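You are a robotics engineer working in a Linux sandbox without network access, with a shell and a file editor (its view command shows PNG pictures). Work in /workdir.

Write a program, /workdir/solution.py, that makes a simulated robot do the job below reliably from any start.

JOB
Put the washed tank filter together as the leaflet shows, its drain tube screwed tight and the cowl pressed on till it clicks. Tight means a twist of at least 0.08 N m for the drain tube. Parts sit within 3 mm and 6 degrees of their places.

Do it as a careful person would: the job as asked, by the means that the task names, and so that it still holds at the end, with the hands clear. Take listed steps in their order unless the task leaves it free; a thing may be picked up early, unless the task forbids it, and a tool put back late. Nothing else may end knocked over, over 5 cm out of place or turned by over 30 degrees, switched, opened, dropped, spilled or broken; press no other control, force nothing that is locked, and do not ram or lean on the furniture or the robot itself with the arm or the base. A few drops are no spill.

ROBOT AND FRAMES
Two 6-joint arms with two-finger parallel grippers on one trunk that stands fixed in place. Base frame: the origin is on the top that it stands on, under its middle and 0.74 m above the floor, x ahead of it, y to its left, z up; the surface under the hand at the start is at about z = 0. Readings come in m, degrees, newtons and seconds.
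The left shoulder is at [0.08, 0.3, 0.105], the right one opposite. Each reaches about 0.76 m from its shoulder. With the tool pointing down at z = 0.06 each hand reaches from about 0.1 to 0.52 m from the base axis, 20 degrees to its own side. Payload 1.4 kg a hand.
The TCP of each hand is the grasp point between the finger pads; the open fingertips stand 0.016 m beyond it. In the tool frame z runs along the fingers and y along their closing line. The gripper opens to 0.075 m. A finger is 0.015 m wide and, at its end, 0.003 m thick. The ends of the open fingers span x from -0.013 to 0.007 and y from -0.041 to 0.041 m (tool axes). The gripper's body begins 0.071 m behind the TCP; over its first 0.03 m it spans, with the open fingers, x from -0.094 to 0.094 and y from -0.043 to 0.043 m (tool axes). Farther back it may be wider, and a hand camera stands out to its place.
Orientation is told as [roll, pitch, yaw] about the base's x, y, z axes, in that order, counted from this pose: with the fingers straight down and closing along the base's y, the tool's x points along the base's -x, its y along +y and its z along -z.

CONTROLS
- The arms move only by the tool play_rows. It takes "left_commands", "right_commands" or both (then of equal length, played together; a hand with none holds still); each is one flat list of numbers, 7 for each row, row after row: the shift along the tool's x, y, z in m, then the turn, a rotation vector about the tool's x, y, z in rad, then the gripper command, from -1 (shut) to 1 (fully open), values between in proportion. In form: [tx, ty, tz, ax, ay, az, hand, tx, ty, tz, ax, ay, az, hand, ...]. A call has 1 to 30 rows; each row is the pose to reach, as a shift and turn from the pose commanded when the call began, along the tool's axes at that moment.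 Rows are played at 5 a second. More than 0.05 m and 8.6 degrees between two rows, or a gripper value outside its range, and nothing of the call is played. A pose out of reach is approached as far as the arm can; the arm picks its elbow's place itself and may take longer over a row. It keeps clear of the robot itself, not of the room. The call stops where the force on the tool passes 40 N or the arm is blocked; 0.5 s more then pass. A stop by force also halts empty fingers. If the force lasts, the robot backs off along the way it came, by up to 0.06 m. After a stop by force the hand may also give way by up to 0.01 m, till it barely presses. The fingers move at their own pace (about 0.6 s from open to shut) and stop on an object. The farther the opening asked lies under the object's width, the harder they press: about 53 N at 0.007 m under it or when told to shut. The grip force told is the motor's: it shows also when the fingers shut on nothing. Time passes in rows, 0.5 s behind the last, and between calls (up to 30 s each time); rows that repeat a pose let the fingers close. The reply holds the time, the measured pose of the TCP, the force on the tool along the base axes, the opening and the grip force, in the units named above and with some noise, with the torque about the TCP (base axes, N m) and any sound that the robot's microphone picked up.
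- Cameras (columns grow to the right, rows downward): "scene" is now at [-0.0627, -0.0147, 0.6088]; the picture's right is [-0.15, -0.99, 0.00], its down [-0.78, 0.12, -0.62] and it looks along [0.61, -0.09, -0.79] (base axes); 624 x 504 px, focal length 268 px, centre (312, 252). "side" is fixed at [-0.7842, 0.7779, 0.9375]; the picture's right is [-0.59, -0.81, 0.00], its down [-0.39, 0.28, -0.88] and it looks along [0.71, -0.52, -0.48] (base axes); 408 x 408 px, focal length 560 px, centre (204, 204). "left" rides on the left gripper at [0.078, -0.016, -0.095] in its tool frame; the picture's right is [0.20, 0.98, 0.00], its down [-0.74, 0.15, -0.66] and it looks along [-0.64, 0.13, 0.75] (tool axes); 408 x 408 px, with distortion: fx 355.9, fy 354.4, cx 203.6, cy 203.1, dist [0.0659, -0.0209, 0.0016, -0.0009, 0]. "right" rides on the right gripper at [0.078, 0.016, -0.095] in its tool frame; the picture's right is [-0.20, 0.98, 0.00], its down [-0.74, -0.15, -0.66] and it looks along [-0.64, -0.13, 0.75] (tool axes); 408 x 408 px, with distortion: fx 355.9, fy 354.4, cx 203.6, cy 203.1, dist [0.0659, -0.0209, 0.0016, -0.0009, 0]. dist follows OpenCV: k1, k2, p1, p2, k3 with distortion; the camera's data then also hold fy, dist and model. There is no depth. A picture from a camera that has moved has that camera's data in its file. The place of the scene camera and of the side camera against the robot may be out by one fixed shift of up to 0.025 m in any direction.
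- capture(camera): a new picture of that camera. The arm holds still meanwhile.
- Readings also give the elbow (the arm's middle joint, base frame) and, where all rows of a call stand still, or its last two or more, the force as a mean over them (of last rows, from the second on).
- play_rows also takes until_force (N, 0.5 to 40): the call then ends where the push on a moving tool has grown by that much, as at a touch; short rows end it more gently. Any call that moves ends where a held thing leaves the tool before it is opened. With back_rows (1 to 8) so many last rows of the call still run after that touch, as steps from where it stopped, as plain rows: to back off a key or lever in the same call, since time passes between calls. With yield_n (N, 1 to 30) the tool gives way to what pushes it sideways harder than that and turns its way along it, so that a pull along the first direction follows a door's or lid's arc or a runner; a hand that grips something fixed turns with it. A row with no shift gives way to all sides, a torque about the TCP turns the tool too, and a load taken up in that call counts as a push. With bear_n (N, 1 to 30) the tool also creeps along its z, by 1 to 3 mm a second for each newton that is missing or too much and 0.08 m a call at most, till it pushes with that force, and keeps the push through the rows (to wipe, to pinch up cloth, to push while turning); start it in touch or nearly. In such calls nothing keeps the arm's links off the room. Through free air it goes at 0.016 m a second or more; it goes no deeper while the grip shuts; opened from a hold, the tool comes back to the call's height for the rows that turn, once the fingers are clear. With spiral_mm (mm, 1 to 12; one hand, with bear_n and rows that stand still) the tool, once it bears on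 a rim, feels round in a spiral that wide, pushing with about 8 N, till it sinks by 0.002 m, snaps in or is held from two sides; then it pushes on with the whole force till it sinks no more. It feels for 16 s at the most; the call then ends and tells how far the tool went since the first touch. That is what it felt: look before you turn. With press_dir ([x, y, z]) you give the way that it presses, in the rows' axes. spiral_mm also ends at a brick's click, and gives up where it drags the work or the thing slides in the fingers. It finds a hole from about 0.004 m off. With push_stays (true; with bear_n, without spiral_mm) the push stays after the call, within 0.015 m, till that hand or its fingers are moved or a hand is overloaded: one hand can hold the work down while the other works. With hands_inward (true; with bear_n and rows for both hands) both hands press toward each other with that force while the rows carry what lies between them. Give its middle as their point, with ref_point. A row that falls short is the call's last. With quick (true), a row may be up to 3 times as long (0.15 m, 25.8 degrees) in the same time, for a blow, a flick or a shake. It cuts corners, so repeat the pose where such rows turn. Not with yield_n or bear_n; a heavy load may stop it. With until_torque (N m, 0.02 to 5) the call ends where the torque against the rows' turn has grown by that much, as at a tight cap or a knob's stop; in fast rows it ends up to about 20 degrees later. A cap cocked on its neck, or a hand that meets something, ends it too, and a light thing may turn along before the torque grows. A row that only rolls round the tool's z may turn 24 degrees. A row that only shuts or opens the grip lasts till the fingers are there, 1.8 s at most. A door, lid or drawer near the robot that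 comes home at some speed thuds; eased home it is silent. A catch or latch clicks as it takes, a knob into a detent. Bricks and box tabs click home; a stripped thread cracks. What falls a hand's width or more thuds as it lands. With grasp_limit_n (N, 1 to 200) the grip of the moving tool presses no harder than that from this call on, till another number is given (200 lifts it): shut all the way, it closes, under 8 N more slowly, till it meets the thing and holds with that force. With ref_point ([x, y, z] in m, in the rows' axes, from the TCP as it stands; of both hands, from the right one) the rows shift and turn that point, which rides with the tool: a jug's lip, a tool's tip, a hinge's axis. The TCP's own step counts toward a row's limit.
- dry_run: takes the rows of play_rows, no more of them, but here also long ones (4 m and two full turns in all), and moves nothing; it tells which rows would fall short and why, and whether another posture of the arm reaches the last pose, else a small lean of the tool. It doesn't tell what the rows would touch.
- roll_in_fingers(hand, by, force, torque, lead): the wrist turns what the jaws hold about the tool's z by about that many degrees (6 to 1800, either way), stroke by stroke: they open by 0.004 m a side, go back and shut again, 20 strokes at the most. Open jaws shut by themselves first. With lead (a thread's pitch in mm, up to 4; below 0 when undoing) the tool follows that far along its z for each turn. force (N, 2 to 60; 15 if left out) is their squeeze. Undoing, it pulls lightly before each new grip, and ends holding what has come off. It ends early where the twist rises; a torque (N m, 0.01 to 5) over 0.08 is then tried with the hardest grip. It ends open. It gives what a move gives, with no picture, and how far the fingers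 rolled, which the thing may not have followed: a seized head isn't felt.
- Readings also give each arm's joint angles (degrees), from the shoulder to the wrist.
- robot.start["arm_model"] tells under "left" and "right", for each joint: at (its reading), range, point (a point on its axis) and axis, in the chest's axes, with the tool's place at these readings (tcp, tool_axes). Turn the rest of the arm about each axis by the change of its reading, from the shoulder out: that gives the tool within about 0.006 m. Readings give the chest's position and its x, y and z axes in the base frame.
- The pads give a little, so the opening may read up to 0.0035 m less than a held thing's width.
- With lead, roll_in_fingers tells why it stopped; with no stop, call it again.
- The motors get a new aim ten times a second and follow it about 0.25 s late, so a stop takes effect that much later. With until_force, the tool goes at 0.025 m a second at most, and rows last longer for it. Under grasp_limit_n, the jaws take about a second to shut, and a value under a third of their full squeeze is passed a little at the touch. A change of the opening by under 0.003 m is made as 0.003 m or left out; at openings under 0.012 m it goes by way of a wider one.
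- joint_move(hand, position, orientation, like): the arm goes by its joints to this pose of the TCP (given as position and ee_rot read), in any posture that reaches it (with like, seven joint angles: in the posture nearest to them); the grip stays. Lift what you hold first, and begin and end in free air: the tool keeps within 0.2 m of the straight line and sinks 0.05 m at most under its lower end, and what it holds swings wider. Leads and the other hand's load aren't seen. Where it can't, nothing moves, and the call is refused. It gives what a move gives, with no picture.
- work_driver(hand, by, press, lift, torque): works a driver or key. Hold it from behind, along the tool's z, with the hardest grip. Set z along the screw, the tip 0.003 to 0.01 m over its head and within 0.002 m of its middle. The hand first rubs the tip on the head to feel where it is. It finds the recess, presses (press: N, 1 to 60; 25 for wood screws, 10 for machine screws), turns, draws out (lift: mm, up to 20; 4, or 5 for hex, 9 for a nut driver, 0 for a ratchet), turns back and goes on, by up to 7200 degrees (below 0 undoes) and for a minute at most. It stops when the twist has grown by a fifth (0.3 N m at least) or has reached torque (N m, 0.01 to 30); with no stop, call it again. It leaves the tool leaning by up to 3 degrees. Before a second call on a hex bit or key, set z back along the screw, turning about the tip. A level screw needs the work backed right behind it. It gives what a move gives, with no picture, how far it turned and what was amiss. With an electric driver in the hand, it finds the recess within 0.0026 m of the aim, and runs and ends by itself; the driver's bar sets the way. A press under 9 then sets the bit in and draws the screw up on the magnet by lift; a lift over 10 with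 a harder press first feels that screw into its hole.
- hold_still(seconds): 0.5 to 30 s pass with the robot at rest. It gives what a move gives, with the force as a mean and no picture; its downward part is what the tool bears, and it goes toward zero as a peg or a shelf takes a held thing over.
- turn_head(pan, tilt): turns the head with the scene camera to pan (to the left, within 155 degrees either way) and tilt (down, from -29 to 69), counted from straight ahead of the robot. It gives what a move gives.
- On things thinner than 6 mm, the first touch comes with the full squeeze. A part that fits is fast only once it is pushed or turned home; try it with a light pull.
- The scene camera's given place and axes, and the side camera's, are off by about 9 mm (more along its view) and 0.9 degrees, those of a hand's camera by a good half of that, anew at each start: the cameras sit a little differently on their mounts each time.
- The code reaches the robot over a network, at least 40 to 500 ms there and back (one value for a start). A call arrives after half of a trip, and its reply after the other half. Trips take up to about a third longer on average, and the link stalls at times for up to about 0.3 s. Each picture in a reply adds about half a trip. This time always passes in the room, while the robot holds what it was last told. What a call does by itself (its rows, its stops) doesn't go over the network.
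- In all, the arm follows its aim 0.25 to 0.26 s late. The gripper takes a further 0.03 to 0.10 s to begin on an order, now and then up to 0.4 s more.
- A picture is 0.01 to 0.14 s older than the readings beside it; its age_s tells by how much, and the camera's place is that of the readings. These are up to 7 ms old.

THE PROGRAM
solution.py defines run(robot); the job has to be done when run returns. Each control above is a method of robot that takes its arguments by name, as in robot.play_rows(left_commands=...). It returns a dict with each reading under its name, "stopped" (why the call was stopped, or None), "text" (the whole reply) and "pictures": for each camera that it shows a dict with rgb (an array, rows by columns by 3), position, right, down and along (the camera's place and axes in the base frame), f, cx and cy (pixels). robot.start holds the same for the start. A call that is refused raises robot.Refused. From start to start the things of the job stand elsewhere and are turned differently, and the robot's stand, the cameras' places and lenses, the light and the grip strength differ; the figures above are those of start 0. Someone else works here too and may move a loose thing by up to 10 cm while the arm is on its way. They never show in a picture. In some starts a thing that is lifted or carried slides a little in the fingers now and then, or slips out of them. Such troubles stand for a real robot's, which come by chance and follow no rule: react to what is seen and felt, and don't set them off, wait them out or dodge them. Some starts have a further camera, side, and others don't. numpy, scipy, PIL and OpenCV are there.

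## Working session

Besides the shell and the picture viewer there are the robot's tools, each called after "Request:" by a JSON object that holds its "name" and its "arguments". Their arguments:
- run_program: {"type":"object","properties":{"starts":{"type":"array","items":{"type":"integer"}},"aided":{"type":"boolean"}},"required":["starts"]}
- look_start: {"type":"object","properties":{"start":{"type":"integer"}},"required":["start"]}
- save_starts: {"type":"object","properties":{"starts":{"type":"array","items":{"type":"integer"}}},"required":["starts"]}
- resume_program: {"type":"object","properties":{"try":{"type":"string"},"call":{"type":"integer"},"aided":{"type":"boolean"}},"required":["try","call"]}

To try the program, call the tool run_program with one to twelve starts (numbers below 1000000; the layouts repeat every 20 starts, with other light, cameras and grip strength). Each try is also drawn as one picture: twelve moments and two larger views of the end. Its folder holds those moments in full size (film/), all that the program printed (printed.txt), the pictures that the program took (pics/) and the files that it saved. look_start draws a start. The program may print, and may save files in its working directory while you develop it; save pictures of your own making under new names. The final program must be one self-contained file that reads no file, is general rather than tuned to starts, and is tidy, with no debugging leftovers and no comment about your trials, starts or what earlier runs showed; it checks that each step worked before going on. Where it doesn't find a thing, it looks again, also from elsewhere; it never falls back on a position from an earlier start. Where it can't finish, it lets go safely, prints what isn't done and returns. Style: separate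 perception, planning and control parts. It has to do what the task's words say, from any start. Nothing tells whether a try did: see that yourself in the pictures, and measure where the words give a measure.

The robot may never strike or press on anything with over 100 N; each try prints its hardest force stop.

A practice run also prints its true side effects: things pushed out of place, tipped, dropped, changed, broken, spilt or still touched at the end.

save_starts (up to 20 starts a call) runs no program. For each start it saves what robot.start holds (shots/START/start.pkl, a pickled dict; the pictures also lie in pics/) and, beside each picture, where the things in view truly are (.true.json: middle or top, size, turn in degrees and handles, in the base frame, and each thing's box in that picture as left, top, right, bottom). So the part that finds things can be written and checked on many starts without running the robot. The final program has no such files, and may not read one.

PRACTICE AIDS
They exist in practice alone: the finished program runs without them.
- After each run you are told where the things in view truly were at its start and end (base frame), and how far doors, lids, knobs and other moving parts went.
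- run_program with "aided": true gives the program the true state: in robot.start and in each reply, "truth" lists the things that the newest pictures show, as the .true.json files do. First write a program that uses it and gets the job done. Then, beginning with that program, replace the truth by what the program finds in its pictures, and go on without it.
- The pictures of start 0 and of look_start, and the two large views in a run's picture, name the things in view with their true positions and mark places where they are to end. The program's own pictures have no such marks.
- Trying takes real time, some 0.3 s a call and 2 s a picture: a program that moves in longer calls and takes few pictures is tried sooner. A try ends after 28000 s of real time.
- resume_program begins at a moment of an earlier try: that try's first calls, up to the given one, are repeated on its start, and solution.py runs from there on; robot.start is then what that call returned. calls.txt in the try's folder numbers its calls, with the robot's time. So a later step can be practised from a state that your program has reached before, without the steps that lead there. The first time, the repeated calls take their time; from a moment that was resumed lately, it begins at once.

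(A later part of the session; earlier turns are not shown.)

```bash
cd /workdir && sed -n 330,610p src/3_perception.py; cat dev/hooks.py; cat build.sh; cat tools/ed.py
```

```text
class World:
    """Where the hands, the cameras and the things truly are, as far as readings and pictures tell.

    Each known thing has a carrier that it moves with: a hand, the sump, or None for the table.
    """

    PLAY = np.array([0.12, 0.1, 0.12, 0.15, 0.15, 0.15]) * DEG
    BACKLASH = 0.2 * DEG

    def __init__(self, start):
        self.filter = Filter()
        self.arms = {hand: Kinematics(start, hand) for hand in HANDS}
        self.joints = {hand: self.arms[hand].solve(read_pose(start, hand))[0] for hand in HANDS}
        self.slack = dict.fromkeys(HANDS, 0.0)
        self.gaps, self.carriers, self.anchors, self.last_seen = {}, {}, {}, {}
        self.filter.put("scene", np.zeros(6), spread(18, 1.0))
        for hand in HANDS:
            self.filter.put((hand, "offset"), np.zeros(6), np.eye(6) * (2.2 * DEG) ** 2)
            self.filter.put((hand, "sag"), np.zeros(3), np.eye(3) * (3 * DEG) ** 2)
            self.filter.put((hand, "backlash"), [self.BACKLASH], [[(0.1 * DEG) ** 2]])
            self.filter.put((hand, "play"), np.zeros(6), np.diag(self.PLAY ** 2))
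            self.filter.put((hand, "mount"), np.zeros(6), spread([3, 3, 7], 0.4, CAMERA_MOUNTS[hand][:3, :3]))
        self.read(start)

    def read(self, reply):
        """Takes in the readings; what was known of a joint's play fades as it moves."""
        for hand in HANDS:
            joints = self.arms[hand].solve(read_pose(reply, hand))[0]
            moved = joints - self.joints[hand]
            self.slack[hand] = np.clip(self.slack[hand] + moved[0] / self.BACKLASH, -1, 1)
            self.filter.fade((hand, "play"), np.exp(-np.abs(moved) / (4 * DEG)), self.PLAY)
            self.filter.loosen((hand, "offset"), np.eye(6) * np.linalg.norm(moved) * (0.1 * DEG) ** 2)
            self.joints[hand], self.gaps[hand] = joints, reply[hand + "_finger_gap"]

    def joint_error(self, hand, joints, slack, states=None):
        """True minus read joint angles: fixed offsets, sag under the arm's weight, backlash and play."""
        bones = self.arms[hand].skeleton(joints)
        levers = (bones[3, :2] - bones[:3, :2]) @ [np.cos(joints[0]), np.sin(joints[0])] - [0.25, 0.2, 0.02]
        error = self.filter.get((hand, "offset"), states) + self.filter.get((hand, "play"), states)
        error[..., 1:4] += self.filter.get((hand, "sag"), states) * levers
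        error[..., :1] -= self.filter.get((hand, "backlash"), states) * slack
        return error

    def true_joints(self, hand, states=None):
        return self.joints[hand] + self.joint_error(hand, self.joints[hand], self.slack[hand], states)

    def tool(self, hand, states=None):
        return self.arms[hand].forward(self.true_joints(hand, states))

    def camera(self, picture, states=None):
        if picture.camera not in HANDS:
            return nudged(picture.told, self.filter.get("scene", states))
        mount = nudged(CAMERA_MOUNTS[picture.camera], self.filter.get((picture.camera, "mount"), states))
        return self.tool(picture.camera, states) @ mount

    def local(self, name, states=None):
        """A thing's frame in that of its carrier."""
        return nudged(self.anchors[name], self.filter.get(name, states))

    def _carrier_frame(self, carrier, states):
        if carrier is None:
            return np.eye(4)
        return self.tool(carrier, states) if carrier in HANDS else self.frame(carrier, states)

    def frame(self, name, states=None):
        return self._carrier_frame(self.carriers[name], states) @ self.local(name, states)

    def middle(self, name):
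        return apply(self.frame(name), UP * (PARTS[name].height / 2 if name in PARTS else 20 * MM))

    def knows(self, name):
        return name in self.carriers

    def holder(self, name):
        return self.carriers[name] if self.carriers.get(name) in HANDS else None

    def carried(self, carrier):
        return [name for name in self.carriers if self.carriers[name] == carrier]

    def place(self, name, frame, cov):
        self.anchors[name], self.carriers[name] = frame, None
        self.filter.put(name, np.zeros(6), cov)

    def forget(self, name):
        if self.knows(name):
            self.last_seen[name] = self.middle(name)
            del self.carriers[name]

    def hand_over(self, name, carrier):
        def frame_of(states):
            return inverse(self._carrier_frame(carrier, states)) @ self.frame(name, states)

        self.anchors[name], slope = self.filter.linearise(frame_of)
        self.filter.rewrite(name, np.zeros(6), slope)
        self.carriers[name] = carrier

    def loosen(self, name, shift, swing):
        """Allows for a thing having moved by some mm and degrees along its carrier's axes."""
        self.filter.loosen(name, spread(shift, swing))

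    def jolt(self, name):
        """Allows for a thing having slid or tipped in the hand or where it rests."""
        if self.holder(name):
            self.loosen(name, [5, 1.5, 5], [3, 10, 3])
        else:
            self.filter.loosen(name, resting_doubt(name, self.frame(name), 5))

    def shake(self, hand, times=1):
        """Allows for the play in an arm's joints having been taken up by a contact."""
        self.filter.loosen((hand, "play"), np.diag((times * self.PLAY) ** 2))

    def support(self, points):
        """The height of the table, the board or the sump's plate under points."""
        heights = np.zeros(points.shape[:-1])
        for name, slab, top in (("board", BOARD, 8 * MM), ("sump", PLATE, PLATE.top)):
            if self.knows(name):
                heights[np.abs(apply(inverse(self.frame(name)), points)[..., :2]).max(-1) < slab.half] = top
        return heights


def stance_of(frame):
    return "upright" if frame[2, 2] > 0.7 else "inverted" if frame[2, 2] < -0.7 else "lying"


def resting_body(name, stance):
    """A part's frame when it rests with its middle over the origin."""
    part = PARTS[name]
    tipped = about(1, {"upright": 0, "inverted": np.pi, "lying": np.pi / 2 - part.lying_slope}[stance])
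    return pose([-tipped[0, 2] * part.height / 2, 0, -(part.skin @ tipped[2]).min()], tipped)


def grid(middle, span, spacing):
    axes = [np.arange(at - span, at + span, spacing) for at in middle[:2]]
    return np.stack(np.meshgrid(*axes, [0.0]), -1).reshape(-1, 3)


def resting_poses(world, name, stance, spots, spacing):
    """The poses in which a thing may rest on some spots: 'upright', 'lying', 'inverted' or 'stacked' on the sump."""
    if name not in PARTS:
        return pose(spots[:, None], about(2, np.arange(-45, 45, 5) * DEG)).reshape(-1, 4, 4)
    if stance == "stacked":
        spots = spots[np.linalg.norm(spots - world.frame("sump")[:3, 3], axis=1) < 15 * MM]
        return pose(spots[:, None] + np.outer(np.arange(*STACK_HEIGHTS[name], 3) * MM, UP)).reshape(-1, 4, 4)
    headings = np.arange(0, 2 * np.pi, 2.5 * spacing / PARTS[name].height) if stance == "lying" else [0.0]
    spots = spots + np.outer(world.support(spots), UP)
    return (pose(spots[:, None], about(2, headings)) @ resting_body(name, stance)).reshape(-1, 4, 4)


def resting_doubt(name, frame, sideways, askew=False):
    """How well a resting thing's pose is known when its place is known to some mm; askew, it may lean on something."""
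    if name not in PARTS:
        return spread([sideways, sideways, 0.2], [0.1, 0.1, 4])
    if askew:
        return spread([sideways, sideways, 5], 8)
    if stance_of(frame) == "lying":
        return spread([sideways, sideways, 3], [2.5, 2.5, 6])
    lean = 1.5 if name == "tube" and frame[2, 3] > 12 * MM else 0.4
    return spread([sideways, sideways, 0.3], [lean, lean, 0.1])


class Eyes:
    """Reads pictures into the world's estimate. A fit's quality tells whether a thing is there."""

    GONE, GOOD, SURE = 0.25, 0.4, 0.8

    def __init__(self, world):
        self.world = world

    def open(self, camera, data):
        """A picture in which what the robot itself covers is marked."""
        picture, world = Picture(camera, data), self.world
        to_camera = inverse(world.camera(picture))
        for hand in HANDS:
            for block in np.concatenate(gripper_blocks(hand, world.gaps[hand]))[:9 if hand == camera else None]:
                picture.cover(picture.free, apply(to_camera @ world.tool(hand), block), 3)
            middles, radii = arm_balls(world.arms[hand], world.true_joints(hand))
            ring = about(2, np.arange(8) * 45 * DEG)[:, :, 0]
            balls = apply(to_camera, middles)[:, None] + 0.8 * radii[:, None, None] * ring
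            for pair in zip(balls, balls[1:]) if hand != camera else ():
                picture.cover(picture.free, np.concatenate(pair), 1)
        return picture

    def calibrate(self, hand, data):
        """Learns from the open fingers' silhouette where the camera sits on its hand."""
        picture, world = Picture(hand, data), self.world
        picture.free[int(0.85 * picture.size[1]):] = 0

        def frame_of(states):
            return inverse(world.camera(picture, states)) @ world.tool(hand, states)

        matcher = Matcher(picture, Thing(Fingers(world.gaps[hand])), [], picture.free)
        self._accept(frame_of, matcher.track(*world.filter.predict(frame_of)))

    def _accept(self, frame_of, sighting):
        good = sighting is not None and sighting.quality > self.GOOD and sighting.surprise < 60
        if good:
            self.world.filter.absorb(frame_of, sighting)
        return good

    def _matcher(self, picture, name, free, riders=()):
        """A matcher for a thing, taken as one with the parts named as its riders."""
        world, to_camera = self.world, inverse(self.world.camera(picture))
        others = [(THINGS[other], to_camera @ world.frame(other)) for other in world.carriers.keys() - {name, *riders}]
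        shapes = [PARTS[rider].shapes[0].moved_to(world.local(rider)[:3, 3]) for rider in riders]
        return Matcher(picture, Thing(*THINGS[name].shapes, *shapes) if riders else THINGS[name], others, free)

    def _frame_of(self, picture, name):
        return lambda states: inverse(self.world.camera(picture, states)) @ self.world.frame(name, states)

    def follow(self, picture):
        """Tracks all things and gives their qualities; those that the picture can't judge are left out."""
        def plainness(name):
            matcher, frame = self._matcher(picture, name, picture.free), self._frame_of(picture, name)(None)
            shown = matcher.in_view(matcher.outline(frame, matcher.others), frame)
            return len(shown.points) + 3 * np.isin(shown.tint, (RED, YELLOW, BLUE)).sum()

        names = [name for name in self.world.carriers if picture.camera in HANDS or not self.world.holder(name)]
        qualities = {}
        for name in sorted(names, key=plainness, reverse=True):
            placed = any(quality > self.GOOD and not self.world.holder(other) for other, quality in qualities.items())
            quality = self._track(picture, name, placed or picture.camera not in HANDS)
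            if quality is not None:
                qualities[name] = quality
        return qualities

    def _track(self, picture, name, camera_placed):
        """Fits the thing where expected, and also as if it or the arm had been jolted."""
        world, frame_of = self.world, self._frame_of(picture, name)
        matcher = self._matcher(picture, name, picture.free)
        sighting = matcher.track(*world.filter.predict(frame_of))
        quality = sighting.quality if sighting else 0
        if quality < self.SURE:
            calm = world.filter.cov.copy()
            if name != "sump" or quality < self.GOOD:
                world.jolt(name)
            if not camera_placed and not world.holder(name):
                world.shake(picture.camera, 4)
            wider = matcher.track(*world.filter.predict(frame_of))
            if wider and wider.count > 40 and wider.quality > max(self.GOOD, quality + (0.2 if name == "sump" else 0.1)):
                sighting = wider
            else:
                world.filter.cov = calm
        if self._accept(frame_of, sighting):
            return sighting.quality
        return min(quality, self.GOOD) if sighting and sighting.count > 50 else None

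    def find(self, picture, name, stances, middle, span, least=GOOD):
        """Searches a square of the table for a thing, whatever was believed of it before. Gives the quality, or 0."""
        world = self.world
        camera, doubt = world.filter.predict(lambda states: world.camera(picture, states))
        to_camera, free = inverse(camera), picture.free.copy()
        spacing = 4 * MM if name in PARTS else 6 * MM
        spots = grid(middle, span, spacing)
        pixels = picture.project(apply(to_camera, spots))
        spots = spots[((pixels > -picture.size / 4) & (pixels < 1.25 * picture.size)).all(1)]
        for other in set(world.carried(None)) & PARTS.keys() - {name}:
            picture.cover(free, apply(to_camera @ world.frame(other), PARTS[other].skin), 1)
        matcher, swing = self._matcher(picture, name, free, world.carried(name)), np.kron(np.eye(2), to_camera[:3, :3])
        vague = spread(1, 0.3) if world.knows("board") else doubt
        fits = []
        for stance, patch in itertools.product(stances, np.array_split(spots, len(spots) // 5000 + 1)):
            frames = resting_poses(world, name, stance, patch, spacing)
            for start in matcher.search(to_camera @ frames, spacing):
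                rest = camera @ start
                for askew in (False, True) if "stacked" in stances else (False,):
                    cov = resting_doubt(name, rest, 6, askew) + vague
                    sighting = matcher.refine(start, start, swing @ cov @ swing.T, matcher.reach(start, spacing))
                    if sighting and sighting.quality > least:
                        fits.append((Matcher.merit(sighting) * (0.85 if askew else 1), sighting, rest, askew))
        if not fits:
            return 0
        _, sighting, rest, askew = max(fits, key=lambda fit: fit[0])
        world.place(name, rest, resting_doubt(name, rest, 40, askew))
        world.filter.absorb(self._frame_of(picture, name), sighting)
        return sighting.quality


# ---------------- development hooks (not part of the final program) ----------------
import pickle, time, re
np.set_printoptions(precision=2, suppress=True, linewidth=200)
DBG = dict(draw=[], quiet=False)


def _wrap(cls, name):
    def deco(f):
        orig = getattr(cls, name)
        setattr(cls, name, lambda self, *a, **k: f(orig, self, *a, **k))
    return deco


def thing_name(thing):
    return next((n for n, t in THINGS.items() if t is thing), 'fingers' if len(thing.shapes) == 1 else 'stack')


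def _note(self, s, kind):
    if s is not None:
        o = self.in_view(self.outline(s.frame, self.others), s.frame)
        if len(o.points):
            px, nm = self.picture.draw(o, s.frame)
            DBG['draw'].append((thing_name(self.thing), kind, s, px, self.picture.agreement(px[None], nm[None])[0]))
    return s


@_wrap(Matcher, 'track')
def _(orig, self, *a, **k): return _note(self, orig(self, *a, **k), 't')


@_wrap(Eyes, '_track')
def _(orig, self, picture, name, placed):
    n = len(DBG['draw']); DBG['last'] = None
    out = orig(self, picture, name, placed)
    new = DBG['draw'][n:]
    keep = [d for d in new if d[2] is DBG['last']]
    if keep and keep[0] is not new[0]: keep = [(keep[0][0] + '!(%.2f)' % new[0][2].quality,) + keep[0][1:]]
    DBG['draw'][n:] = keep
    return out


@_wrap(Eyes, '_accept')
def _(orig, self, f, s):
    DBG['last'] = s
    return orig(self, f, s)


@_wrap(Eyes, 'find')
def _(orig, self, picture, name, stances, middle, span, *a, **k):
    t = time.process_time(); q = orig(self, picture, name, stances, middle, span, *a, **k); w = self.world
    if q:
        m = self._matcher(picture, name, picture.free); f = self._frame_of(picture, name)(None)
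        _note(m, Sighting(f, 0, 0, q, 0, 0), 'S')
    if not DBG['quiet']:
        print('   #%d find %s %s in %s span %.2f -> q%.2f %s (%.1fs)' % (LOG['n'], name, ','.join(s[:2] for s in stances), picture.camera, span, q, fmt(w.frame(name)) if q else '', time.process_time() - t))
    if 'job' in LOG and not LOG.get('looking'):
        keep = list(DBG['draw']); cv2.imwrite('v%03d_%s_f.jpg' % (LOG['n'], picture.camera), overlay(picture, 1.5 if picture.camera in HANDS else 1.2)[0], [1, 92]); DBG['draw'] = keep
    return q


def overlay(picture, k=1.5, crop=None):
    im = (np.clip(picture.rgb[:, :, ::-1] * 200, 0, 255) * (0.6 + 0.4 * picture.free[..., None])).astype(np.uint8)
    im = cv2.resize(im, None, fx=k, fy=k, interpolation=cv2.INTER_CUBIC)
    text = []
    for name, kind, s, px, ag in DBG['draw']:
        ok = s.quality > Eyes.GOOD and s.surprise < 60
        for (u, v), a in zip(px, ag):
            cv2.circle(im, (int(((u + .5) * k - .5) * 16), int(((v + .5) * k - .5) * 16)), 13, (0, 0, 255) if not ok else (0, 255, 0) if a > .4 else (255, 0, 255), -1, cv2.LINE_AA, 4)
        text.append('%s%s q%.2f n%d s%.0f' % (name, '*' if kind == 'S' else '', s.quality, len(px), s.surprise))
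    if crop is not None: im = im[int(crop[1] * k):int(crop[3] * k), int(crop[0] * k):int(crop[2] * k)].copy()
    for i, t in enumerate(text): cv2.putText(im, t, (4, im.shape[0] - 6 - 14 * i), 0, .45, (0, 255, 255), 1, cv2.LINE_AA)
    DBG['draw'] = []
    return im, ' | '.join(text)


def fmt(frame, ref=None):
    f = frame if ref is None else inverse(ref) @ frame
    return '%s axis %s' % (f[:3, 3] * 1e3, f[:2, 2] / DEG if f[2, 2] > .7 else f[:3, 2])


def freeze(w):
    d = copy.deepcopy(vars(w)); d['filter'] = vars(d['filter']); d['arms'] = {h: vars(a) for h, a in d['arms'].items()}
    return d


def thaw(d):
    def make(cls, v): o = cls.__new__(cls); o.__dict__.update(v); return o
    d = copy.deepcopy(d); d['filter'] = make(Filter, d['filter']); d['arms'] = {h: make(Kinematics, a) for h, a in d['arms'].items()}
    if 'holders' in d: d['carriers'] = d.pop('holders'); d['last_seen'] = {}
    return make(World, d)


LOG = dict(calls=[], looks=0, n=0, t0=time.time())


class Spy:
    def __init__(s, robot): s._r = robot; s.start = robot.start; s.Refused = robot.Refused
    def __getattr__(s, name):
        def call(**k):
            try: r = getattr(s._r, name)(**k)
            finally: LOG['n'] += 1
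            LOG['calls'].append((name, k, {a: b for a, b in r.items() if a != 'pictures'}))
            if name == 'capture': LOG['pic'] = r['pictures'][k['camera']]
            elif r.get('stopped') or r.get('heard'):
                print('   #%d %s %s -> STOP %s | HEARD %s' % (LOG['n'], name, {a: b for a, b in k.items() if 'commands' not in a}, r.get('stopped'), r.get('heard')))
            return r
        return call


@_wrap(Job, '__init__')
def _(orig, self, robot):
    LOG['job'] = self; orig(self, Spy(robot))


@_wrap(Scout, 'look')
def _(orig, self, camera):
    w = self.world; a = w.tool(camera) if camera in HANDS else None; DBG['draw'] = []; before = freeze(w)
    LOG['looking'] = True; out = orig(self, camera); LOG['looks'] += 1; LOG['looking'] = False
    im, tx = overlay(self.picture, 1.5 if camera in HANDS else 1.2); cv2.imwrite('v%03d_%s.jpg' % (LOG['n'], camera), im, [1, 88])
    pickle.dump((before, camera, LOG['pic']), open('w%03d.pkl' % LOG['n'], 'wb'))
    print('  #%d look %s corr %s: %s' % (LOG['n'], camera, None if a is None else difference(w.tool(camera), a)[:3] * 1e3, tx))
    for n in PARTS:
        if w.knows(n) and w.knows('sump') and w.carriers[n] and (n in out or w.holder(n)) and camera in HANDS:
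            print('       %s on sump %s' % (n, fmt(w.frame(n), level(w, 'sump', 0))), ('in hand ' + fmt(w.local(n))) if w.holder(n) else '')
    return out


@_wrap(Arm, '_play')
def _(orig, self, aims, grips=None, **k):
    q0, a0 = self.world.joints[self.hand].copy(), self.aim.copy()
    out = orig(self, aims, grips, **k)
    LOG.setdefault('plays', []).append(dict(hand=self.hand, q0=q0, a0=a0, aims=np.array(aims), q1=self.world.joints[self.hand].copy(), ok=out, k=k, held=self.world.carried(self.hand), n=LOG['n']))
    if LOG.get('pressing'):
        r = self.reply; print('     pressed: tip', (self.fingertips - self.world.frame('sump')[:3, 3]) * 1e3, 'F', r.get(self.hand + '_mean force'), r[self.hand + '_ft_force'], 'T', r[self.hand + '_wrist_torque'], 'lag', (self.aim - self.world.joints[self.hand]) / DEG)
    return out


def _trace(name):
    @_wrap(Arm, name)
    def _(orig, self, *a, **k):
        LOG['depth'] = LOG.get('depth', 0) + 1; n0 = LOG['n']; LOG['pressing'] = name == 'press'
        try: out = orig(self, *a, **k)
        finally: LOG['depth'] -= 1
        if not LOG['depth']:
            r, h = self.reply, self.hand; g = a[0] if a and np.shape(a[0]) == (4, 4) and name != 'swing' else None
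            print('  #%d %s %s(%d)%s' % (LOG['n'], h, name, LOG['n'] - n0, '' if out is None else ' -> %s' % out), 'at', self.tool[:3, 3] * 1e3, '' if g is None else 'miss %s' % (difference(self.tool, g) * np.r_[[1e3] * 3, [1 / DEG] * 3]),
                  'F', r[h + '_ft_force'], 'Tz', r[h + '_wrist_torque'][2], 'gap %.1f' % (self.gap * 1e3), r[h + '_grip_force'])
        return out


for _n in ('travel', 'move', 'settle', 'open', 'grasp', 'press', 'swing'): _trace(_n)
_plan_next_move, _plan_strokes, _plan_tamping = plan_next_move, plan_strokes, plan_tamping


def plan_next_move(world, name, *a, **k):
    t = time.process_time(); g, seat = _plan_next_move(world, name, *a, **k); T = world.frame(name) @ g.tool
    print('GRASP', name, stance_of(world.frame(name)), g.hand, 'cost %.1f' % g.cost, 'tilt %.0f' % (np.arccos(-g.tool[2, 2]) / DEG), 'h %.0f' % (apply(g.tool, [0, 0, FINGERTIP])[2] * 1e3), 'q', (world.arms[g.hand].solve(T)[0] / DEG).round(),
          'home' if seat.mouths else 'REST ' + fmt(seat.frame), '%.1fs' % (time.process_time() - t))
    return g, seat


def plan_strokes(world):
    h, tool, angle = _plan_strokes(world)
    print('STROKES', h, 'tilt %.0f' % (np.arccos(-tool[2, 2]) / DEG), 'angle %.0f' % (angle / DEG), 'q', (world.arms[h].solve(level(world, 'sump', 0) @ tool)[0] / DEG).round())
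    return h, tool, angle


def plan_tamping(world, across):
    h, tool = _plan_tamping(world, across)
    print('TAMP', h, 'tilt %.0f' % (np.arccos(-tool[2, 2]) / DEG), 'q', (world.arms[h].solve(level(world, 'sump', 0) @ tool)[0] / DEG).round())
    return h, tool


def _announce(cls, name, save=False):
    @_wrap(cls, name)
    def _(orig, self, *a, **k):
        print('== #%d %s %s  (%.0fs)' % (LOG['n'], name, a[0] if a and isinstance(a[0], str) else '', time.time() - LOG['t0']))
        if save: checkpoint(LOG['job'], name)
        out = orig(self, *a, **k)
        if out is not None: print('== #%d %s -> %s' % (LOG['n'], name, out))
        return out


for _n in ('fit', 'recover', 'tamp_seal', 'screw_tube', 'put'): _announce(Job, _n, True)
for _n in ('nip', 'leave', 'enter'): _announce(Job, _n)
_announce(Scout, 'locate')


def checkpoint(job, tag=''):
    arms = {h: {k: v for k, v in vars(a).items() if k not in ('robot', 'world', 'kinematics', 'reply')} for h, a in job.arms.items()}
    rest = {k: v for k, v in vars(job).items() if isinstance(v, (set, list, int, float, str, bool, np.bool_))}
    pickle.dump((freeze(job.world), arms, rest, job.scout.oriented), open('ck%03d.pkl' % LOG['n'], 'wb'))


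def resume(robot, run, n):
    import glob
    w, arms, rest, oriented = pickle.load(open(glob.glob('/workdir/runs/%s*/ck%03d.pkl' % (run, n))[0], 'rb'))
    job = Job.__new__(Job); spy = Spy(robot); job.world = thaw(w); vars(job).update(rest); LOG['n'] = n; LOG['job'] = job
    job.troubles = (StepFailed, robot.Refused); LOG['calls'] = [None] * n
    if 'left_position' in robot.start: job.world.read(robot.start)
    job.arms = {h: Arm(spy, job.world, h) for h in HANDS}
    for h in HANDS: vars(job.arms[h]).update(arms[h])
    job.scout = Scout(spy, job.world, job.arms); job.scout.oriented = oriented; job.scout.take_stock = lambda: None
    return job


_run = run


def run(robot):
    try: _run(robot)
    finally:
        print('== end #%d looks %d  %.0fs' % (LOG['n'], LOG['looks'], time.time() - LOG['t0']))
        pickle.dump({k: v for k, v in LOG.items() if k in ('calls', 'plays')}, open('log.pkl', 'wb'))
#!/bin/bash
# ./build.sh            -> final solution.py ; ./build.sh dev [extra.py] -> with dev hooks
cd /workdir
cat src/[0-9]_*.py > dev/core.py
if [ "$1" = dev ]; then cat dev/core.py dev/hooks.py $2 > solution.py; elif [ "$1" = final ]; then cp dev/core.py solution.py; fi
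def sub(path, old, new):
    path='/workdir/src/'+[f for f in __import__('os').listdir('/workdir/src') if f.startswith(str(path))][0] if not str(path).startswith(('/','dev','tools')) else path
    s=open(path).read(); assert s.count(old)==1,(path,old,s.count(old)); open(path,'w').write(s.replace(old,new))
```

```bash
cd /workdir && cat tools/notes.py tools/ov.sh tools/p.sh tools/call.py; python3 tools/notes.py 023_start1 | cut -c1-420 | head -40; ls runs
```

```text
# unusual lines in the replies of runs
import pickle,re,collections,sys,glob
for a in sys.argv[1:]:
  for run in sorted(glob.glob(f'/workdir/runs/{a}*')):
    try: L=pickle.load(open(run+'/log.pkl','rb'))['calls']
    except Exception as e: print(run,e); continue
    c=collections.defaultdict(list)
    for i,x in enumerate(L):
        if not x: continue
        name,k,r=x
        for t in r.get('text','').split('\n'):
            if not re.match(r'(clock|left_|right_|chest|head pan|\w+ joints allow|$)',t) and name!='capture': c[re.sub(r'[-\d.]*\d','#',t)[:230]].append(i+1)
    print(run); [print('  ',len(v),k,v[:12]) for k,v in c.items()]
#!/bin/bash
for d in /workdir/runs/$1*; do echo "--- $d"; grep "^== \|GRASP\|TAMP\|STROKES\|Setback\|STOP\|find\|Giving\|Not done\|together\|Trace\|Error" $d/printed.txt | grep -v "enter\|^== .* put" | sed 's/  */ /g; s/\[ /[/g; s/ \]/]/g; s/; the commanded pose.*|/ |/' | cut -c1-${W:-150}; done
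#!/bin/bash
# p.sh RUN from to [nolook]
f=$(ls -d /workdir/runs/$1* | head -1)/printed.txt
awk -v a=$2 -v b=$3 '{ if (match($0,/#[0-9]+/)) n=substr($0,RSTART+1,RLENGTH-1)+0; if (n>=a && n<=b) print }' $f | { if [ -n "$4" ]; then grep -v ' look '; else cat; fi; } | sed 's/ \/ right_mean.*//; s/  */ /g; s/\[ /[/g; s/ \]/]/g' | cut -c1-${W:-200}
import pickle,sys,glob,numpy as np
np.set_printoptions(precision=4,suppress=True,linewidth=200)
run=sorted(glob.glob(f'/workdir/runs/{sys.argv[1]}*'))[0]
L=pickle.load(open(run+'/log.pkl','rb'))['calls']
for n in map(int,sys.argv[2:]):
    name,k,r=L[n-1]; print('#',n,name,{a:(len(b)//7 if 'commands' in a else b) for a,b in k.items()}); print(r.get('text','')[:1500]); print([x for x in r if not x.startswith(('left','right'))])
/workdir/runs/023_start1
   21 left hand out of reach, approached as far as the arm can: row # (row #: the arm would meet the robot's body; short by # m and # degrees) [48, 69, 93, 122, 144, 165, 184, 207, 230, 255, 279, 301]
   1 left hand out of reach, approached as far as the arm can: row # (row #: joint # at its end (# is at the shoulder); short by # m and # degrees) [856]
   1 stopped in row # (left hand): the torque grew by the amount asked; the commanded pose is now the measured one [911]
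   1 heard: snap [949]
001_start0
003_start0
005_start5
006_start5
007_start5
008_start5
009_start5
010_start5
011_start5
012_start5
013_start5
014_start5
015_start5
016_start5
017_start5
018_start5
019_start5
020_start5
021_start5
022_start0
023_start1
023_start5
```

```bash
cd /workdir && tools/ov.sh 023_start1 | cut -c1-170 | head -150
```

```text
--- /workdir/runs/023_start1
 #4 find board up in scene span 0.40 -> q0.78 [161.6 -35.1 -0.] axis [-0. 0.] (1.7s)
 #4 find sump up in scene span 0.40 -> q0.56 [157.57 179.84 0.] axis [-0. -0.] (1.9s)
 #4 find seal up in scene span 0.13 -> q0.95 [104.09 9.48 8.01] axis [-0.03 -0.01] (0.1s)
 #4 find basket up in scene span 0.13 -> q0.82 [113.51 -91.57 8.] axis [-0. 0.05] (0.1s)
 #4 find cowl up in scene span 0.13 -> q0.79 [160.91 -29.66 8.] axis [-0.01 0.01] (0.1s)
 #4 find mesh up in scene span 0.13 -> q0.52 [214.32 -81.96 7.99] axis [-0.07 0.02] (0.1s)
 #4 find tube up in scene span 0.01 -> q0.00 (0.0s)
 #4 find tube ly in scene span 0.13 -> q0.74 [197.11 -38.09 17.62] axis [-0.45 0.89 0.09] (1.8s)
== #4 fit seal (10s)
GRASP seal upright left cost 4.1 tilt 5 h 5 q [-78. 13. 111. 50. 0. 5.] home 0.8s
== #37 tamp_seal (64s)
TAMP left tilt 0 q [-46. -9. 133. 56. -0. 2.]
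TAMP left tilt 0 q [-32. -16. 138. 57. -0. -64.]
TAMP left tilt 0 q [-47. -9. 133. 56. -0. 9.]
TAMP left tilt 0 q [-33. -14. 138. 57. -0. -57.]
TAMP left tilt 0 q [-49. -9. 134. 56. -0. 15.]
Setback: the seal doesn't go down
== #95 recover (144s)
== #99 locate seal (150s)
 #100 find seal up,ly,st in scene span 0.13 -> q0.64 [178.2 176.27 19.01] axis [-0.03 -0.03] (0.5s)
 #102 find seal up,ly,st in left span 0.04 -> q0.72 [176.33 178.43 24.6] axis [0.43 0.03] (0.6s)
== #104 fit seal (159s)
Setback: no hand can take the seal where it is and bring it to its place
== #105 recover (162s)
== #109 locate seal (167s)
 #111 find seal up,ly,st in left span 0.04 -> q0.76 [177.7 178.52 22.1] axis [-0.06 0.01] (0.6s)
== #113 fit seal (174s)
== #113 tamp_seal (174s)
TAMP left tilt 0 q [-46. -9. 133. 56. -0. 2.]
TAMP left tilt 0 q [-32. -16. 139. 57. -0. -64.]
TAMP left tilt 0 q [-47. -9. 133. 56. -0. 9.]
TAMP left tilt 0 q [-33. -15. 138. 57. -0. -57.]
TAMP left tilt 0 q [-49. -9. 134. 56. -0. 15.]
Setback: the seal doesn't go down
== #167 recover (249s)
== #171 locate seal (254s)
 #172 find seal up,ly,st in scene span 0.13 -> q0.69 [177.57 175.51 22.01] axis [-0.03 -0.03] (0.5s)
 #174 find seal up,ly,st in left span 0.04 -> q0.74 [177.34 178.65 22.1] axis [-0.07 0.01] (0.6s)
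== #176 fit seal (263s)
== #176 tamp_seal (263s)
TAMP left tilt 0 q [-46. -9. 133. 56. -0. 2.]
TAMP left tilt 0 q [-32. -16. 139. 57. -0. -64.]
TAMP left tilt 0 q [-47. -9. 133. 56. -0. 9.]
TAMP left tilt 0 q [-33. -15. 138. 57. -0. -57.]
TAMP left tilt 0 q [-49. -9. 134. 56. -0. 15.]
Setback: the seal doesn't go down
== #232 recover (340s)
== #236 locate seal (345s)
 #237 find seal up,ly,st in scene span 0.13 -> q0.66 [177.66 175.53 22.01] axis [-0.03 -0.03] (0.5s)
 #239 find seal up,ly,st in left span 0.04 -> q0.71 [181.66 179.05 9.88] axis [0.26 0.05] (0.6s)
== #241 fit seal (354s)
== #241 tamp_seal (354s)
TAMP left tilt 0 q [-46. -9. 133. 56. -0. 2.]
TAMP left tilt 0 q [-32. -16. 139. 57. -0. -64.]
TAMP left tilt 0 q [-47. -9. 133. 56. -0. 9.]
TAMP left tilt 0 q [-33. -15. 138. 57. -0. -57.]
TAMP left tilt 0 q [-49. -9. 134. 56. -0. 15.]
Setback: the seal doesn't go down
== #303 recover (437s)
== #307 locate seal (442s)
 #308 find seal up,ly,st in scene span 0.13 -> q0.67 [176.57 174.42 25.01] axis [-0.03 -0.03] (0.5s)
 #310 find seal up,ly,st in left span 0.04 -> q0.72 [177.21 178.61 22.15] axis [-0.12 0.03] (0.6s)
== #312 fit seal (451s)
== #312 tamp_seal (451s)
TAMP left tilt 0 q [-46. -9. 133. 56. -0. 2.]
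TAMP left tilt 0 q [-32. -16. 139. 57. -0. -64.]
TAMP left tilt 0 q [-47. -9. 133. 56. -0. 9.]
TAMP left tilt 0 q [-33. -15. 138. 57. -0. -57.]
TAMP left tilt 0 q [-49. -9. 134. 56. -0. 15.]
Setback: the seal doesn't go down
== #375 recover (532s)
== #379 locate seal (537s)
 #380 find seal up,ly,st in scene span 0.13 -> q0.67 [177.54 175.44 22.01] axis [-0.03 -0.02] (0.5s)
 #382 find seal up,ly,st in left span 0.04 -> q0.68 [181.47 179. 9.87] axis [0.23 0.06] (0.6s)
== #384 fit seal (545s)
== #384 tamp_seal (545s)
TAMP left tilt 0 q [-46. -9. 133. 56. -0. 2.]
TAMP left tilt 0 q [-32. -16. 139. 57. -0. -64.]
TAMP left tilt 0 q [-47. -9. 133. 56. -0. 9.]
TAMP left tilt 0 q [-33. -15. 138. 57. -0. -57.]
TAMP left tilt 0 q [-49. -9. 134. 56. -0. 15.]
Setback: the seal doesn't go down
== #439 recover (622s)
== #443 locate seal (627s)
 #444 find seal up,ly,st in scene span 0.13 -> q0.67 [176.38 174.6 25.01] axis [-0.03 -0.02] (0.6s)
 #446 find seal up,ly,st in left span 0.04 -> q0.73 [177.05 178.67 22.12] axis [-0.13 0.06] (0.6s)
== #448 fit seal (636s)
== #448 tamp_seal (636s)
TAMP left tilt 0 q [-46. -9. 133. 56. -0. 2.]
TAMP left tilt 0 q [-32. -16. 139. 57. -0. -64.]
TAMP left tilt 0 q [-47. -9. 133. 56. -0. 9.]
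TAMP left tilt 0 q [-33. -15. 138. 57. -0. -57.]
TAMP left tilt 0 q [-49. -9. 134. 56. -0. 15.]
Setback: the seal doesn't go down
== #507 recover (713s)
== #511 locate seal (718s)
 #512 find seal up,ly,st in scene span 0.13 -> q0.68 [177.24 175.47 22.01] axis [-0.03 -0.03] (0.5s)
 #514 find seal up,ly,st in left span 0.04 -> q0.74 [177.03 178.72 22.06] axis [0.01 0.02] (0.6s)
== #516 fit seal (725s)
== #516 tamp_seal (725s)
TAMP left tilt 0 q [-44. -9. 133. 56. -0. -4.]
TAMP left tilt 0 q [-58. -16. 138. 57. -0. 62.]
== #537 fit mesh (757s)
GRASP mesh upright left cost 0.8 tilt 12 h 32 q [-66. 32. 78. 58. -1. -4.] home 1.0s
== #578 fit basket (838s)
GRASP basket upright left cost 1.0 tilt 12 h 44 q [-79. 26. 84. 57. 1. 1.] home 0.5s
Setback: the basket is not where it was
== #583 recover (845s)
== #590 locate basket (856s)
 #597 find basket up,ly,in,st in right span 0.04 -> q0.85 [158.04 -78.19 8.06] axis [-0.19 -0.52] (0.7s)
== #599 fit basket (871s)
GRASP basket upright right cost 3.1 tilt 32 h 44 q [63. -28. 142. 34. -7. -11.] home 0.4s
Setback: a pose is out of the arm's reach
== #660 recover (1016s)
== #666 fit basket (1035s)
Setback: the basket can't be put in as it is held
== #667 recover (1039s)
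== #670 fit basket (1045s)
GRASP basket upright right cost 3.1 tilt 32 h 44 q [27. -28. 144. 34. -11. -19.] home 0.3s
Setback: the basket doesn't go home
== #785 recover (1302s)
== #791 fit basket (1321s)
== #810 fit tube (1367s)
GRASP tube lying right cost 4.4 tilt 90 h 110 q [79. 25. 96. 51. 5. -36.] home 0.3s
== #851 screw_tube (1441s)
STROKES left tilt 22 angle 112 q [-45. -35. 126. 66. 1. 3.]
 #911 play_rows {'until_torque': 0.15} -> STOP stopped in row 13 (left hand): the torque grew by the amount asked | HEARD None
== #913 nip (1659s)
== #920 nip -> 0.26
== #921 fit cowl (1676s)
GRASP cowl upright left cost 3.0 tilt 25 h 6 q [-70. 7. 120. 28. -1. -2.] home 0.3s
 #949 play_rows {} -> STOP None | HEARD snap
== #954 leave (1743s)
The tank filter is together.
== end #955 looks 240 1745s
```

```bash
cd /workdir && python3 tools/call.py 023_start1 48 856 | cut -c1-600; W=190 tools/p.sh 023_start1 38 56; W=190 tools/p.sh 023_start1 556 600
```

```text
# 48 play_rows {'left_commands': 17}
clock: 76.8
left_position: [0.1765, 0.1836, 0.0387]
left_ee_rot: [-0.1, 1.5, -46.9]
left_ft_force: [2.2, -1.1, 19.5]
left_wrist_torque: [-0.25, 0.3, 0.05]
left_finger_gap: 0.0394
left_grip_force: 0.0
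left_joint angles: [45.3, -9.0, 0.0, 133.2, 57.3, 89.9, -1.6]
left_elbow: [0.0451, 0.315, 0.3659]
left hand out of reach, approached as far as the arm can: row 11 (row 11: the arm would meet the robot's body; short by 0.005 m and 0.0 degrees)
right_position: [0.2556, -0.343, 0.1893]
right_ee_rot: [-0.1, -24.9, -12.3]
right_ft_force: [0.3, -0.2, 0.5]
right_wrist_torque: [-0.01, -0.01, 0.0]
right_finger_gap: 0.075
right_grip_force: 0.0
right_joint angles: [-12.4, -26.6, 0.0, 110.7, 71.1, 90.1, -0.1]
right_elbow: [-0.0357, -0.279, 0.3411]
left joints allow a turn about the tool's z of: [0.0, -130.0]
chest position: [-0.0001, -0.0, 0.105]
chest axes: [[1.0, 0.0, 0.0001], [0.0, 1.0, 0.0001], [-0.0001, -0.0001, 1.0]]
head pan, tilt: [3.1, 56.1]
['stopped', 'text', 'clock', 'chest position', 'chest axes', 'head pan, tilt']
# 856 play_rows {'left_commands': 6}
clock: 1438.2
left_position: [0.1586, 0.183, 0.1848]
left_ee_rot: [-1.3, -19.6, 10.5]
left_ft_force: [0.1, 1.6, -2.0]
left_wrist_torque: [-0.04, 0.05, -0.04]
left_finger_gap: 0.075
left_grip_force: 0.1
left_joint angles: [54.1, -28.2, 0.0, 110.7, 87.6, 107.1, 62.9]
left_elbow: [-0.0011, 0.3851, 0.3378]
left hand out of reach, approached as far as the arm can: row 5 (row 5: joint 4 at its end (1 is at the shoulder); short by 0.007 m and 3.0 degrees)
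right_position: [0.2584, -0.3435, 0.1953]
right_ee_rot: [-1.4, -26.1, -11.0]
right_ft_force: [0.8, -0.1, 0.8]
right_wrist_torque: [-0.01, -0.02, 0.02]
right_finger_gap: 0.0456
right_grip_force: 0.1
right_joint angles: [-11.1, -26.7, 0.0, 109.7, 70.9, 91.3, -0.1]
right_elbow: [-0.0371, -0.281, 0.3409]
left joints allow a turn about the tool's z of: [100.0, -10.0]
chest position: [-0.0001, -0.0, 0.105]
chest axes: [[1.0, 0.0, 0.0], [0.0, 1.0, 0.0], [0.0, 0.0, 1.0]]
head pan, tilt: [3.1, 56.1]
['stopped', 'text', 'clock', 'chest position', 'chest axes', 'head pan, tilt']
 #38 left open(1) at [196.22 196.69 101.87] F [0.0, 0.0, -1.3] Tz -0.03 gap 39.4 0.0
 #39 left travel(1) at [181.95 178.26 76.58] miss [0.3 0.5 -0.12 0. 0.05 0.18] F [1.9, -1.6, 1.3] Tz 0.03 gap 39.4 0.1
 #40 look left corr [0.58 -0.06 -0.04]: seal q0.73 n227 s1 | sump q0.63 n461 s1 | tube q0.77 n71 s0
 seal on sump [0.54 -0.25 25.71] axis [-0.45 0.08] 
 #41 left move(1) at [180.95 178.11 57.22] miss [-0.73 0.38 0.52 0.16 0.13 -0.15] F [-1.9, 0.6, -1.0] Tz 0.02 gap 39.4 0.1
 #42 look left corr [0.17 -0.58 -0.25]: seal q0.65 n233 s3 | sump q0.59 n463 s1 | tube q0.73 n44 s0
 seal on sump [0.52 -0.24 25.66] axis [-0.29 0.07] 
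 #46 left settle(4) at [181.61 178.2 54.96] miss [-0.15 0.51 -0.76 0.25 0.22 -0.19] F [-0.3, 0.2, 0.8] Tz -0.01 gap 39.4 0.1
 #47 left move(1) at [182.08 177.6 43.62] miss [0.28 -0.08 2.9 0.13 -0.01 0.1] F [-0.2, -0.2, 1.9] Tz 0.01 gap 39.6 0.2
 pressed: tip [-0.75 0.51 22.29] F None [2.2, -1.1, 19.5] T [-0.25, 0.3, 0.05] lag [-0.1 3.91 5.14 -5.74 0.04 0.07]
 pressed: tip [1.77 -1.73 32.25] F None [-2.3, 3.2, -3.3] T [-0.07, 0.02, 0.02] lag [-0.2 1.08 1.67 -1.76 -0.23 -0.2]
 #49 left press(2) at [183.48 176.17 48.97] miss [1.68 -1.51 12.24 -0.78 -0.32 0.18] F [-2.3, 3.2, -3.3] Tz 0.02 gap 39.4 0.0
 #50 left move(1) at [184.46 174.77 88.29] miss [2.74 -2.92 11.57 -1.16 -1.22 0.09] F [1.2, -1.0, 2.0] Tz 0.0 gap 39.4 0.0
TAMP left tilt 0 q [-32. -16. 138. 57. -0. -64.]
 #51 left open(1) at [184.49 175. 88.28] F [0.1, 0.3, 0.5] Tz 0.02 gap 39.4 0.1
 #52 left travel(1) at [183.64 176.35 84.5] miss [1.92 -1.34 7.78 -0.5 -0.4 -0.] F [0.2, 1.1, -1.4] Tz -0.02 gap 39.4 0.0
 #53 look left corr [-0.2 -0.59 0.04]: sump q0.59 n574 s2
 #54 left move(1) at [182.01 178.04 57.78] miss [0.8 -0.2 1.06 0.11 -0.05 0.08] F [0.8, 0.3, 0.6] Tz -0.01 gap 39.4 0.1
 #55 look left corr [0.29 0.08 -0.22]: sump q0.51 n606 s1
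 #556 look left corr [-0.69 0.15 -1.09]: sump q0.55 n206 s1 | mesh q0.65 n213 s2 | board q0.80 n57 s2 | tube q0.75 n28 s0
 mesh on sump [-1.43 -0.75 48.36] axis [-0.32 0.37] in hand [8.83 -0.01 49.31] axis [-0.21 -0. -0.98]
== #556 enter mesh (786s)
 #557 left move(1) at [178.06 181.08 81.97] miss [-0.76 1.59 -1.33 0.26 0.37 0.15] F [0.9, -2.9, 1.4] Tz 0.06 gap 57.6 16.6
 #558 look left corr [-0.39 -0. -0.43]: sump q0.61 n257 s1 | mesh q0.68 n213 s0 | board q0.69 n41 s1
 mesh on sump [-1.6 1.81 31.23] axis [0.46 -0.3] in hand [8.86 -0.02 49.31] axis [-0.21 -0. -0.98]
 #562 left settle(4) at [179. 179.88 80.61] miss [0.17 0.38 -0.19 0.01 0.25 -0.12] F [0.9, -3.4, 2.3] Tz 0.09 gap 57.6 16.1
 #563 look left corr [-0.34 0.09 -0.04]: sump q0.61 n263 s1 | mesh q0.67 n213 s0 | board q0.76 n41 s0
 mesh on sump [-0.51 0.45 30.28] axis [0.3 -0.02] in hand [8.86 -0.01 49.3] axis [-0.21 -0. -0.98]
 #566 left settle(3) at [178.4 179.27 80.5] miss [-0.46 -0.23 -0.29 0.15 0.13 -0.3] F [-2.4, 3.7, -5.0] Tz -0.03 gap 57.5 15.5
 #567 left move(1) at [180.15 178.65 72.13] miss [1.28 -0.86 1.34 -0.31 0.08 0.26] F [0.3, -1.5, 1.0] Tz 0.08 gap 57.5 15.9
 #568 look left corr [-0.14 0.6 -0.07]: sump q0.61 n283 s1 | mesh q0.73 n183 s6 | board q0.83 n31 s0
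 mesh on sump [-1.16 0.59 22.06] axis [0.67 -0.22] in hand [11.1 0.12 48.53] axis [-0.22 -0. -0.97]
 #569 left move(1) at [179.73 178.83 72.04] miss [-0.82 -0. 1.53 0.06 0.07 -0.25] F [2.4, 0.0, 2.8] Tz -0.07 gap 57.5 16.4
 pressed: tip [3.22 -1.3 53.44] F [-0.13, -0.53, 10.95] [0.2, -2.4, 11.5] T [0.08, -0.05, 0.16] lag [-0.18 1.2 2.2 0.33 -0.17 0.11]
 pressed: tip [4.22 -1.25 53.79] F None [-2.4, 1.8, -1.7] T [0.1, -0.02, 0.04] lag [-0.21 0.21 -0.06 0.18 -0.03 -0.23]
 #571 left press(2) at [181.4 179.16 70.19] miss [0.85 0.33 -0.32 -0.21 -0.05 0.24] F [-2.4, 1.8, -1.7] Tz 0.04 gap 57.1 16.0
 #572 look left corr [-0.12 -0.18 0.12]: sump q0.61 n284 s0 | mesh!(0.37) q0.68 n207 s4 | board q0.79 n31 s1
 mesh on sump [0.24 0.41 29.73] axis [-2.94 1.65] in hand [9.61 0.32 39.2] axis [-0.17 -0. -0.99]
 pressed: tip [3.2 -0.68 33.42] F [1.92, -0.54, 12.04] [1.3, -2.0, 11.2] T [-0.15, -0.09, -0.09] lag [0.03 1.71 2.56 1.55 -0.34 -0.37]
 pressed: tip [4.04 -1.35 33.75] F None [3.2, -3.7, 1.2] T [-0.04, -0.05, 0.04] lag [-0.15 0.05 0.05 0.16 -0.13 -0.06]
 #574 left press(2) at [182.25 178.51 50.37] miss [-0.83 1.13 -10.61 0.45 0.6 -0.32] F [3.2, -3.7, 1.2] Tz 0.04 gap 57.0 15.8
 #575 look left corr [-0.33 -0.09 -0.23]: sump q0.59 n286 s0 | mesh q0.28 n147 s3
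 mesh on sump [-1.68 1.34 9.7] axis [0.71 -0.42] in hand [9.62 0.32 39.2] axis [-0.17 -0. -0.99]
 #576 left open(1) at [181.83 178.23 50.14] F [0.1, -0.2, -0.3] Tz -0.03 gap 75.0 0.1
 #577 left move(1) at [174.57 182.09 105.12] miss [0.42 0.29 0.63 -0.17 -0.26 0.06] F [-1.4, 1.6, -3.0] Tz 0.02 gap 75.0 0.1
 #578 look left corr [0.61 0.05 0.07]: sump q0.60 n239 s2 | mesh q0.35 n233 s10 | board q0.73 n27 s0 | tube q0.76 n29 s0
 mesh on sump [-1.58 1.34 9.64] axis [0.66 -0.44] 
== #578 fit basket (838s)
 #579 look scene corr None: basket q0.83 n121 s0 | board q0.90 n129 s0 | sump q0.51 n119 s0 | tube q0.71 n91 s0 | cowl q0.79 n48 s0 | mesh q0.56 n34 s1
GRASP basket upright left cost 1.0 tilt 12 h 44 q [-79. 26. 84. 57. 1. 1.] home 0.5s
 #580 left open(1) at [175.09 182.06 105.3] F [-0.2, 0.5, -0.8] Tz 0.01 gap 75.0 0.1
 #582 left travel(2) at [130.32 -79.69 122.37] miss [-0.78 -1.25 0.92 -0.15 -0.09 0.] F [0.4, -3.8, 1.1] Tz 0.02 gap 75.0 0.1
 #583 look left corr [-9.61 -5.41 -0.54]: basket!(0.01) q0.88 n259 s22
Setback: the basket is not where it was
== #583 recover (845s)
 #584 left open(1) at [120.56 -85.15 121.63] F [-0.3, -0.1, -0.3] Tz 0.01 gap 75.0 0.0
 #585 left move(1) at [119.95 -69.06 173.94] miss [0.27 3.34 -1.19 0.68 0. -0.22] F [-0.2, 2.0, -1.7] Tz -0.05 gap 75.0 0.1
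 #587 left travel(2) at [254.85 342.07 190.69] miss [-0.68 0.49 0.69 0.18 0.07 0.09] F [-0.3, -0.1, 0.6] Tz -0.04 gap 75.0 0.1
 #588 look scene corr None: basket q0.86 n121 s17 | board q0.90 n129 s0 | sump q0.56 n166 s0 | tube q0.70 n91 s0 | mesh q0.55 n88 s4 | cowl q0.61 n48 s0
 #589 left travel(1) at [170.23 192.26 125.84] miss [-0.4 -0.17 -0.45 0.03 0.33 0.14] F [0.7, 1.0, -1.0] Tz -0.07 gap 75.0 0.1
 #590 look left corr [0.6 -0.38 -0.26]: sump q0.60 n268 s1 | board q0.86 n106 s0 | mesh q0.39 n196 s7
 mesh on sump [-0.71 1.19 10.05] axis [2.67 0.8] 
== #590 locate basket (856s)
 #591 left travel(1) at [254.95 342.14 189.83] miss [-0.58 0.56 -0.17 0.12 -0.22 0.31] F [0.0, -0.8, 0.6] Tz 0.06 gap 75.0 0.0
 #592 right travel(1) at [139.91 -98.08 153.2] miss [-1.24 1. 1.09 0.27 -0.13 0.] F [0.9, 3.3, 1.7] Tz -0.02 gap 75.0 0.1
 #593 look right corr [-2.38 -2.85 -1.83]: basket q0.84 n222 s1 | board q0.88 n174 s10 | tube q0.63 n111 s2 | sump q0.56 n73 s0 | mesh q0.49 n38 s1 | cowl q0.69 n30 s0
 mesh on sump [-1.18 1.11 10.37] axis [2.79 0.79] 
 #594 right travel(1) at [147.92 89.47 137.26] miss [0.17 -0.45 -0.3 -0.08 -0.1 0.16] F [1.2, 2.2, 3.7] Tz 0.02 gap 75.0 0.0
 #595 look right corr [-4.31 -1.58 -2.01]: sump q0.52 n206 s2 | mesh q0.23 n145 s1 | board q0.93 n15 s0 | tube q0.33 n36 s2
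 mesh on sump [-1.19 1.11 10.41] axis [2.8 0.77] 
 #596 right travel(1) at [129.74 -123.36 142.04] miss [-0.64 2.18 -0.06 0.21 0.1 -0.04] F [0.7, 0.8, 1.1] Tz 0.04 gap 75.0 0.1
 #597 look right corr [0.67 0.46 0.66]: basket q0.85 n219 s1 | board q0.90 n170 s1 | tube q0.66 n102 s2 | sump q0.64 n63 s0 | mesh q0.44 n37 s1 | cowl q0.47 n16 s0
 mesh on sump [-1.37 1.14 10.56] axis [2.78 0.68] 
 #597 find basket up,ly,in,st in right span 0.04 -> q0.85 [158.04 -78.19 8.06] axis [-0.19 -0.52] (0.7s)
 #598 right travel(1) at [169.52 -132. 141.08] miss [-1.19 -0.45 -0.94 -0.2 0.03 -0.04] F [1.8, 3.5, 3.5] Tz 0.05 gap 75.0 0.0
 #599 look right corr [1.54 0.17 0.61]: basket q0.87 n218 s4 | board q0.96 n127 s2 | tube q0.64 n132 s2 | sump q0.61 n90 s1 | mesh!(0.28) q0.44 n62 s3 | cowl q0.49 n40 s0
 mesh on sump [-1.73 -5.78 10.19] axis [2.24 0.83] 
== #599 fit basket (871s)
 #600 look scene corr None: basket q0.80 n100 s0 | board q0.85 n104 s0 | sump q0.49 n152 s0 | tube q0.70 n91 s0 | mesh!(0.36) q0.57 n88 s3 | cowl q0.65 n48 s0
GRASP basket upright right cost 3.1 tilt 32 h 44 q [63. -28. 142. 34. -7. -11.] home 0.4s
```

```bash
cd /workdir && cat tools/vs.py tools/t_q.py; python3 tools/vs.py 023_start1 563 578 3 520
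```

```text
import cv2,numpy as np,sys,glob
# vs.py rundir from to cols width
run=sorted(glob.glob(f"/workdir/runs/{sys.argv[1]}*"))[0]; a,b=int(sys.argv[2]),int(sys.argv[3]); cols=int(sys.argv[4]) if len(sys.argv)>4 else 5; W=int(sys.argv[5]) if len(sys.argv)>5 else 380
ims=[]
for f in sorted(glob.glob(run+'/v*.jpg')):
    n=int(f.split('/')[-1][1:4])
    if a<=n<=b:
        im=cv2.resize(cv2.imread(f),(W,W),interpolation=cv2.INTER_AREA); cv2.putText(im,f.split('/')[-1][1:-4],(4,16),0,.55,(0,0,255),2); ims.append(im)
while len(ims)%cols: ims.append(ims[0]*0)
cv2.imwrite('/tmp/s.png',np.vstack([np.hstack(ims[i:i+cols]) for i in range(0,len(ims),cols)])); print(len(ims))
# t_q.py thing run:n...  quality with the present code
exec(open('/workdir/tools/ld.py').read())
import sys,glob
DBG['quiet']=True
name=sys.argv[1]
for spec in sys.argv[2:]:
    run,n=spec.split(':'); d,cam,pic=pickle.load(open(glob.glob(f'/workdir/runs/{run}*/w{int(n):03d}.pkl')[0],'rb'))
    w=thaw(d); e=Eyes(w); p=e.open(cam,pic); q=e.follow(p); print(spec,cam,'%.2f'%q.get(name,-1),end=' | ')
6
```

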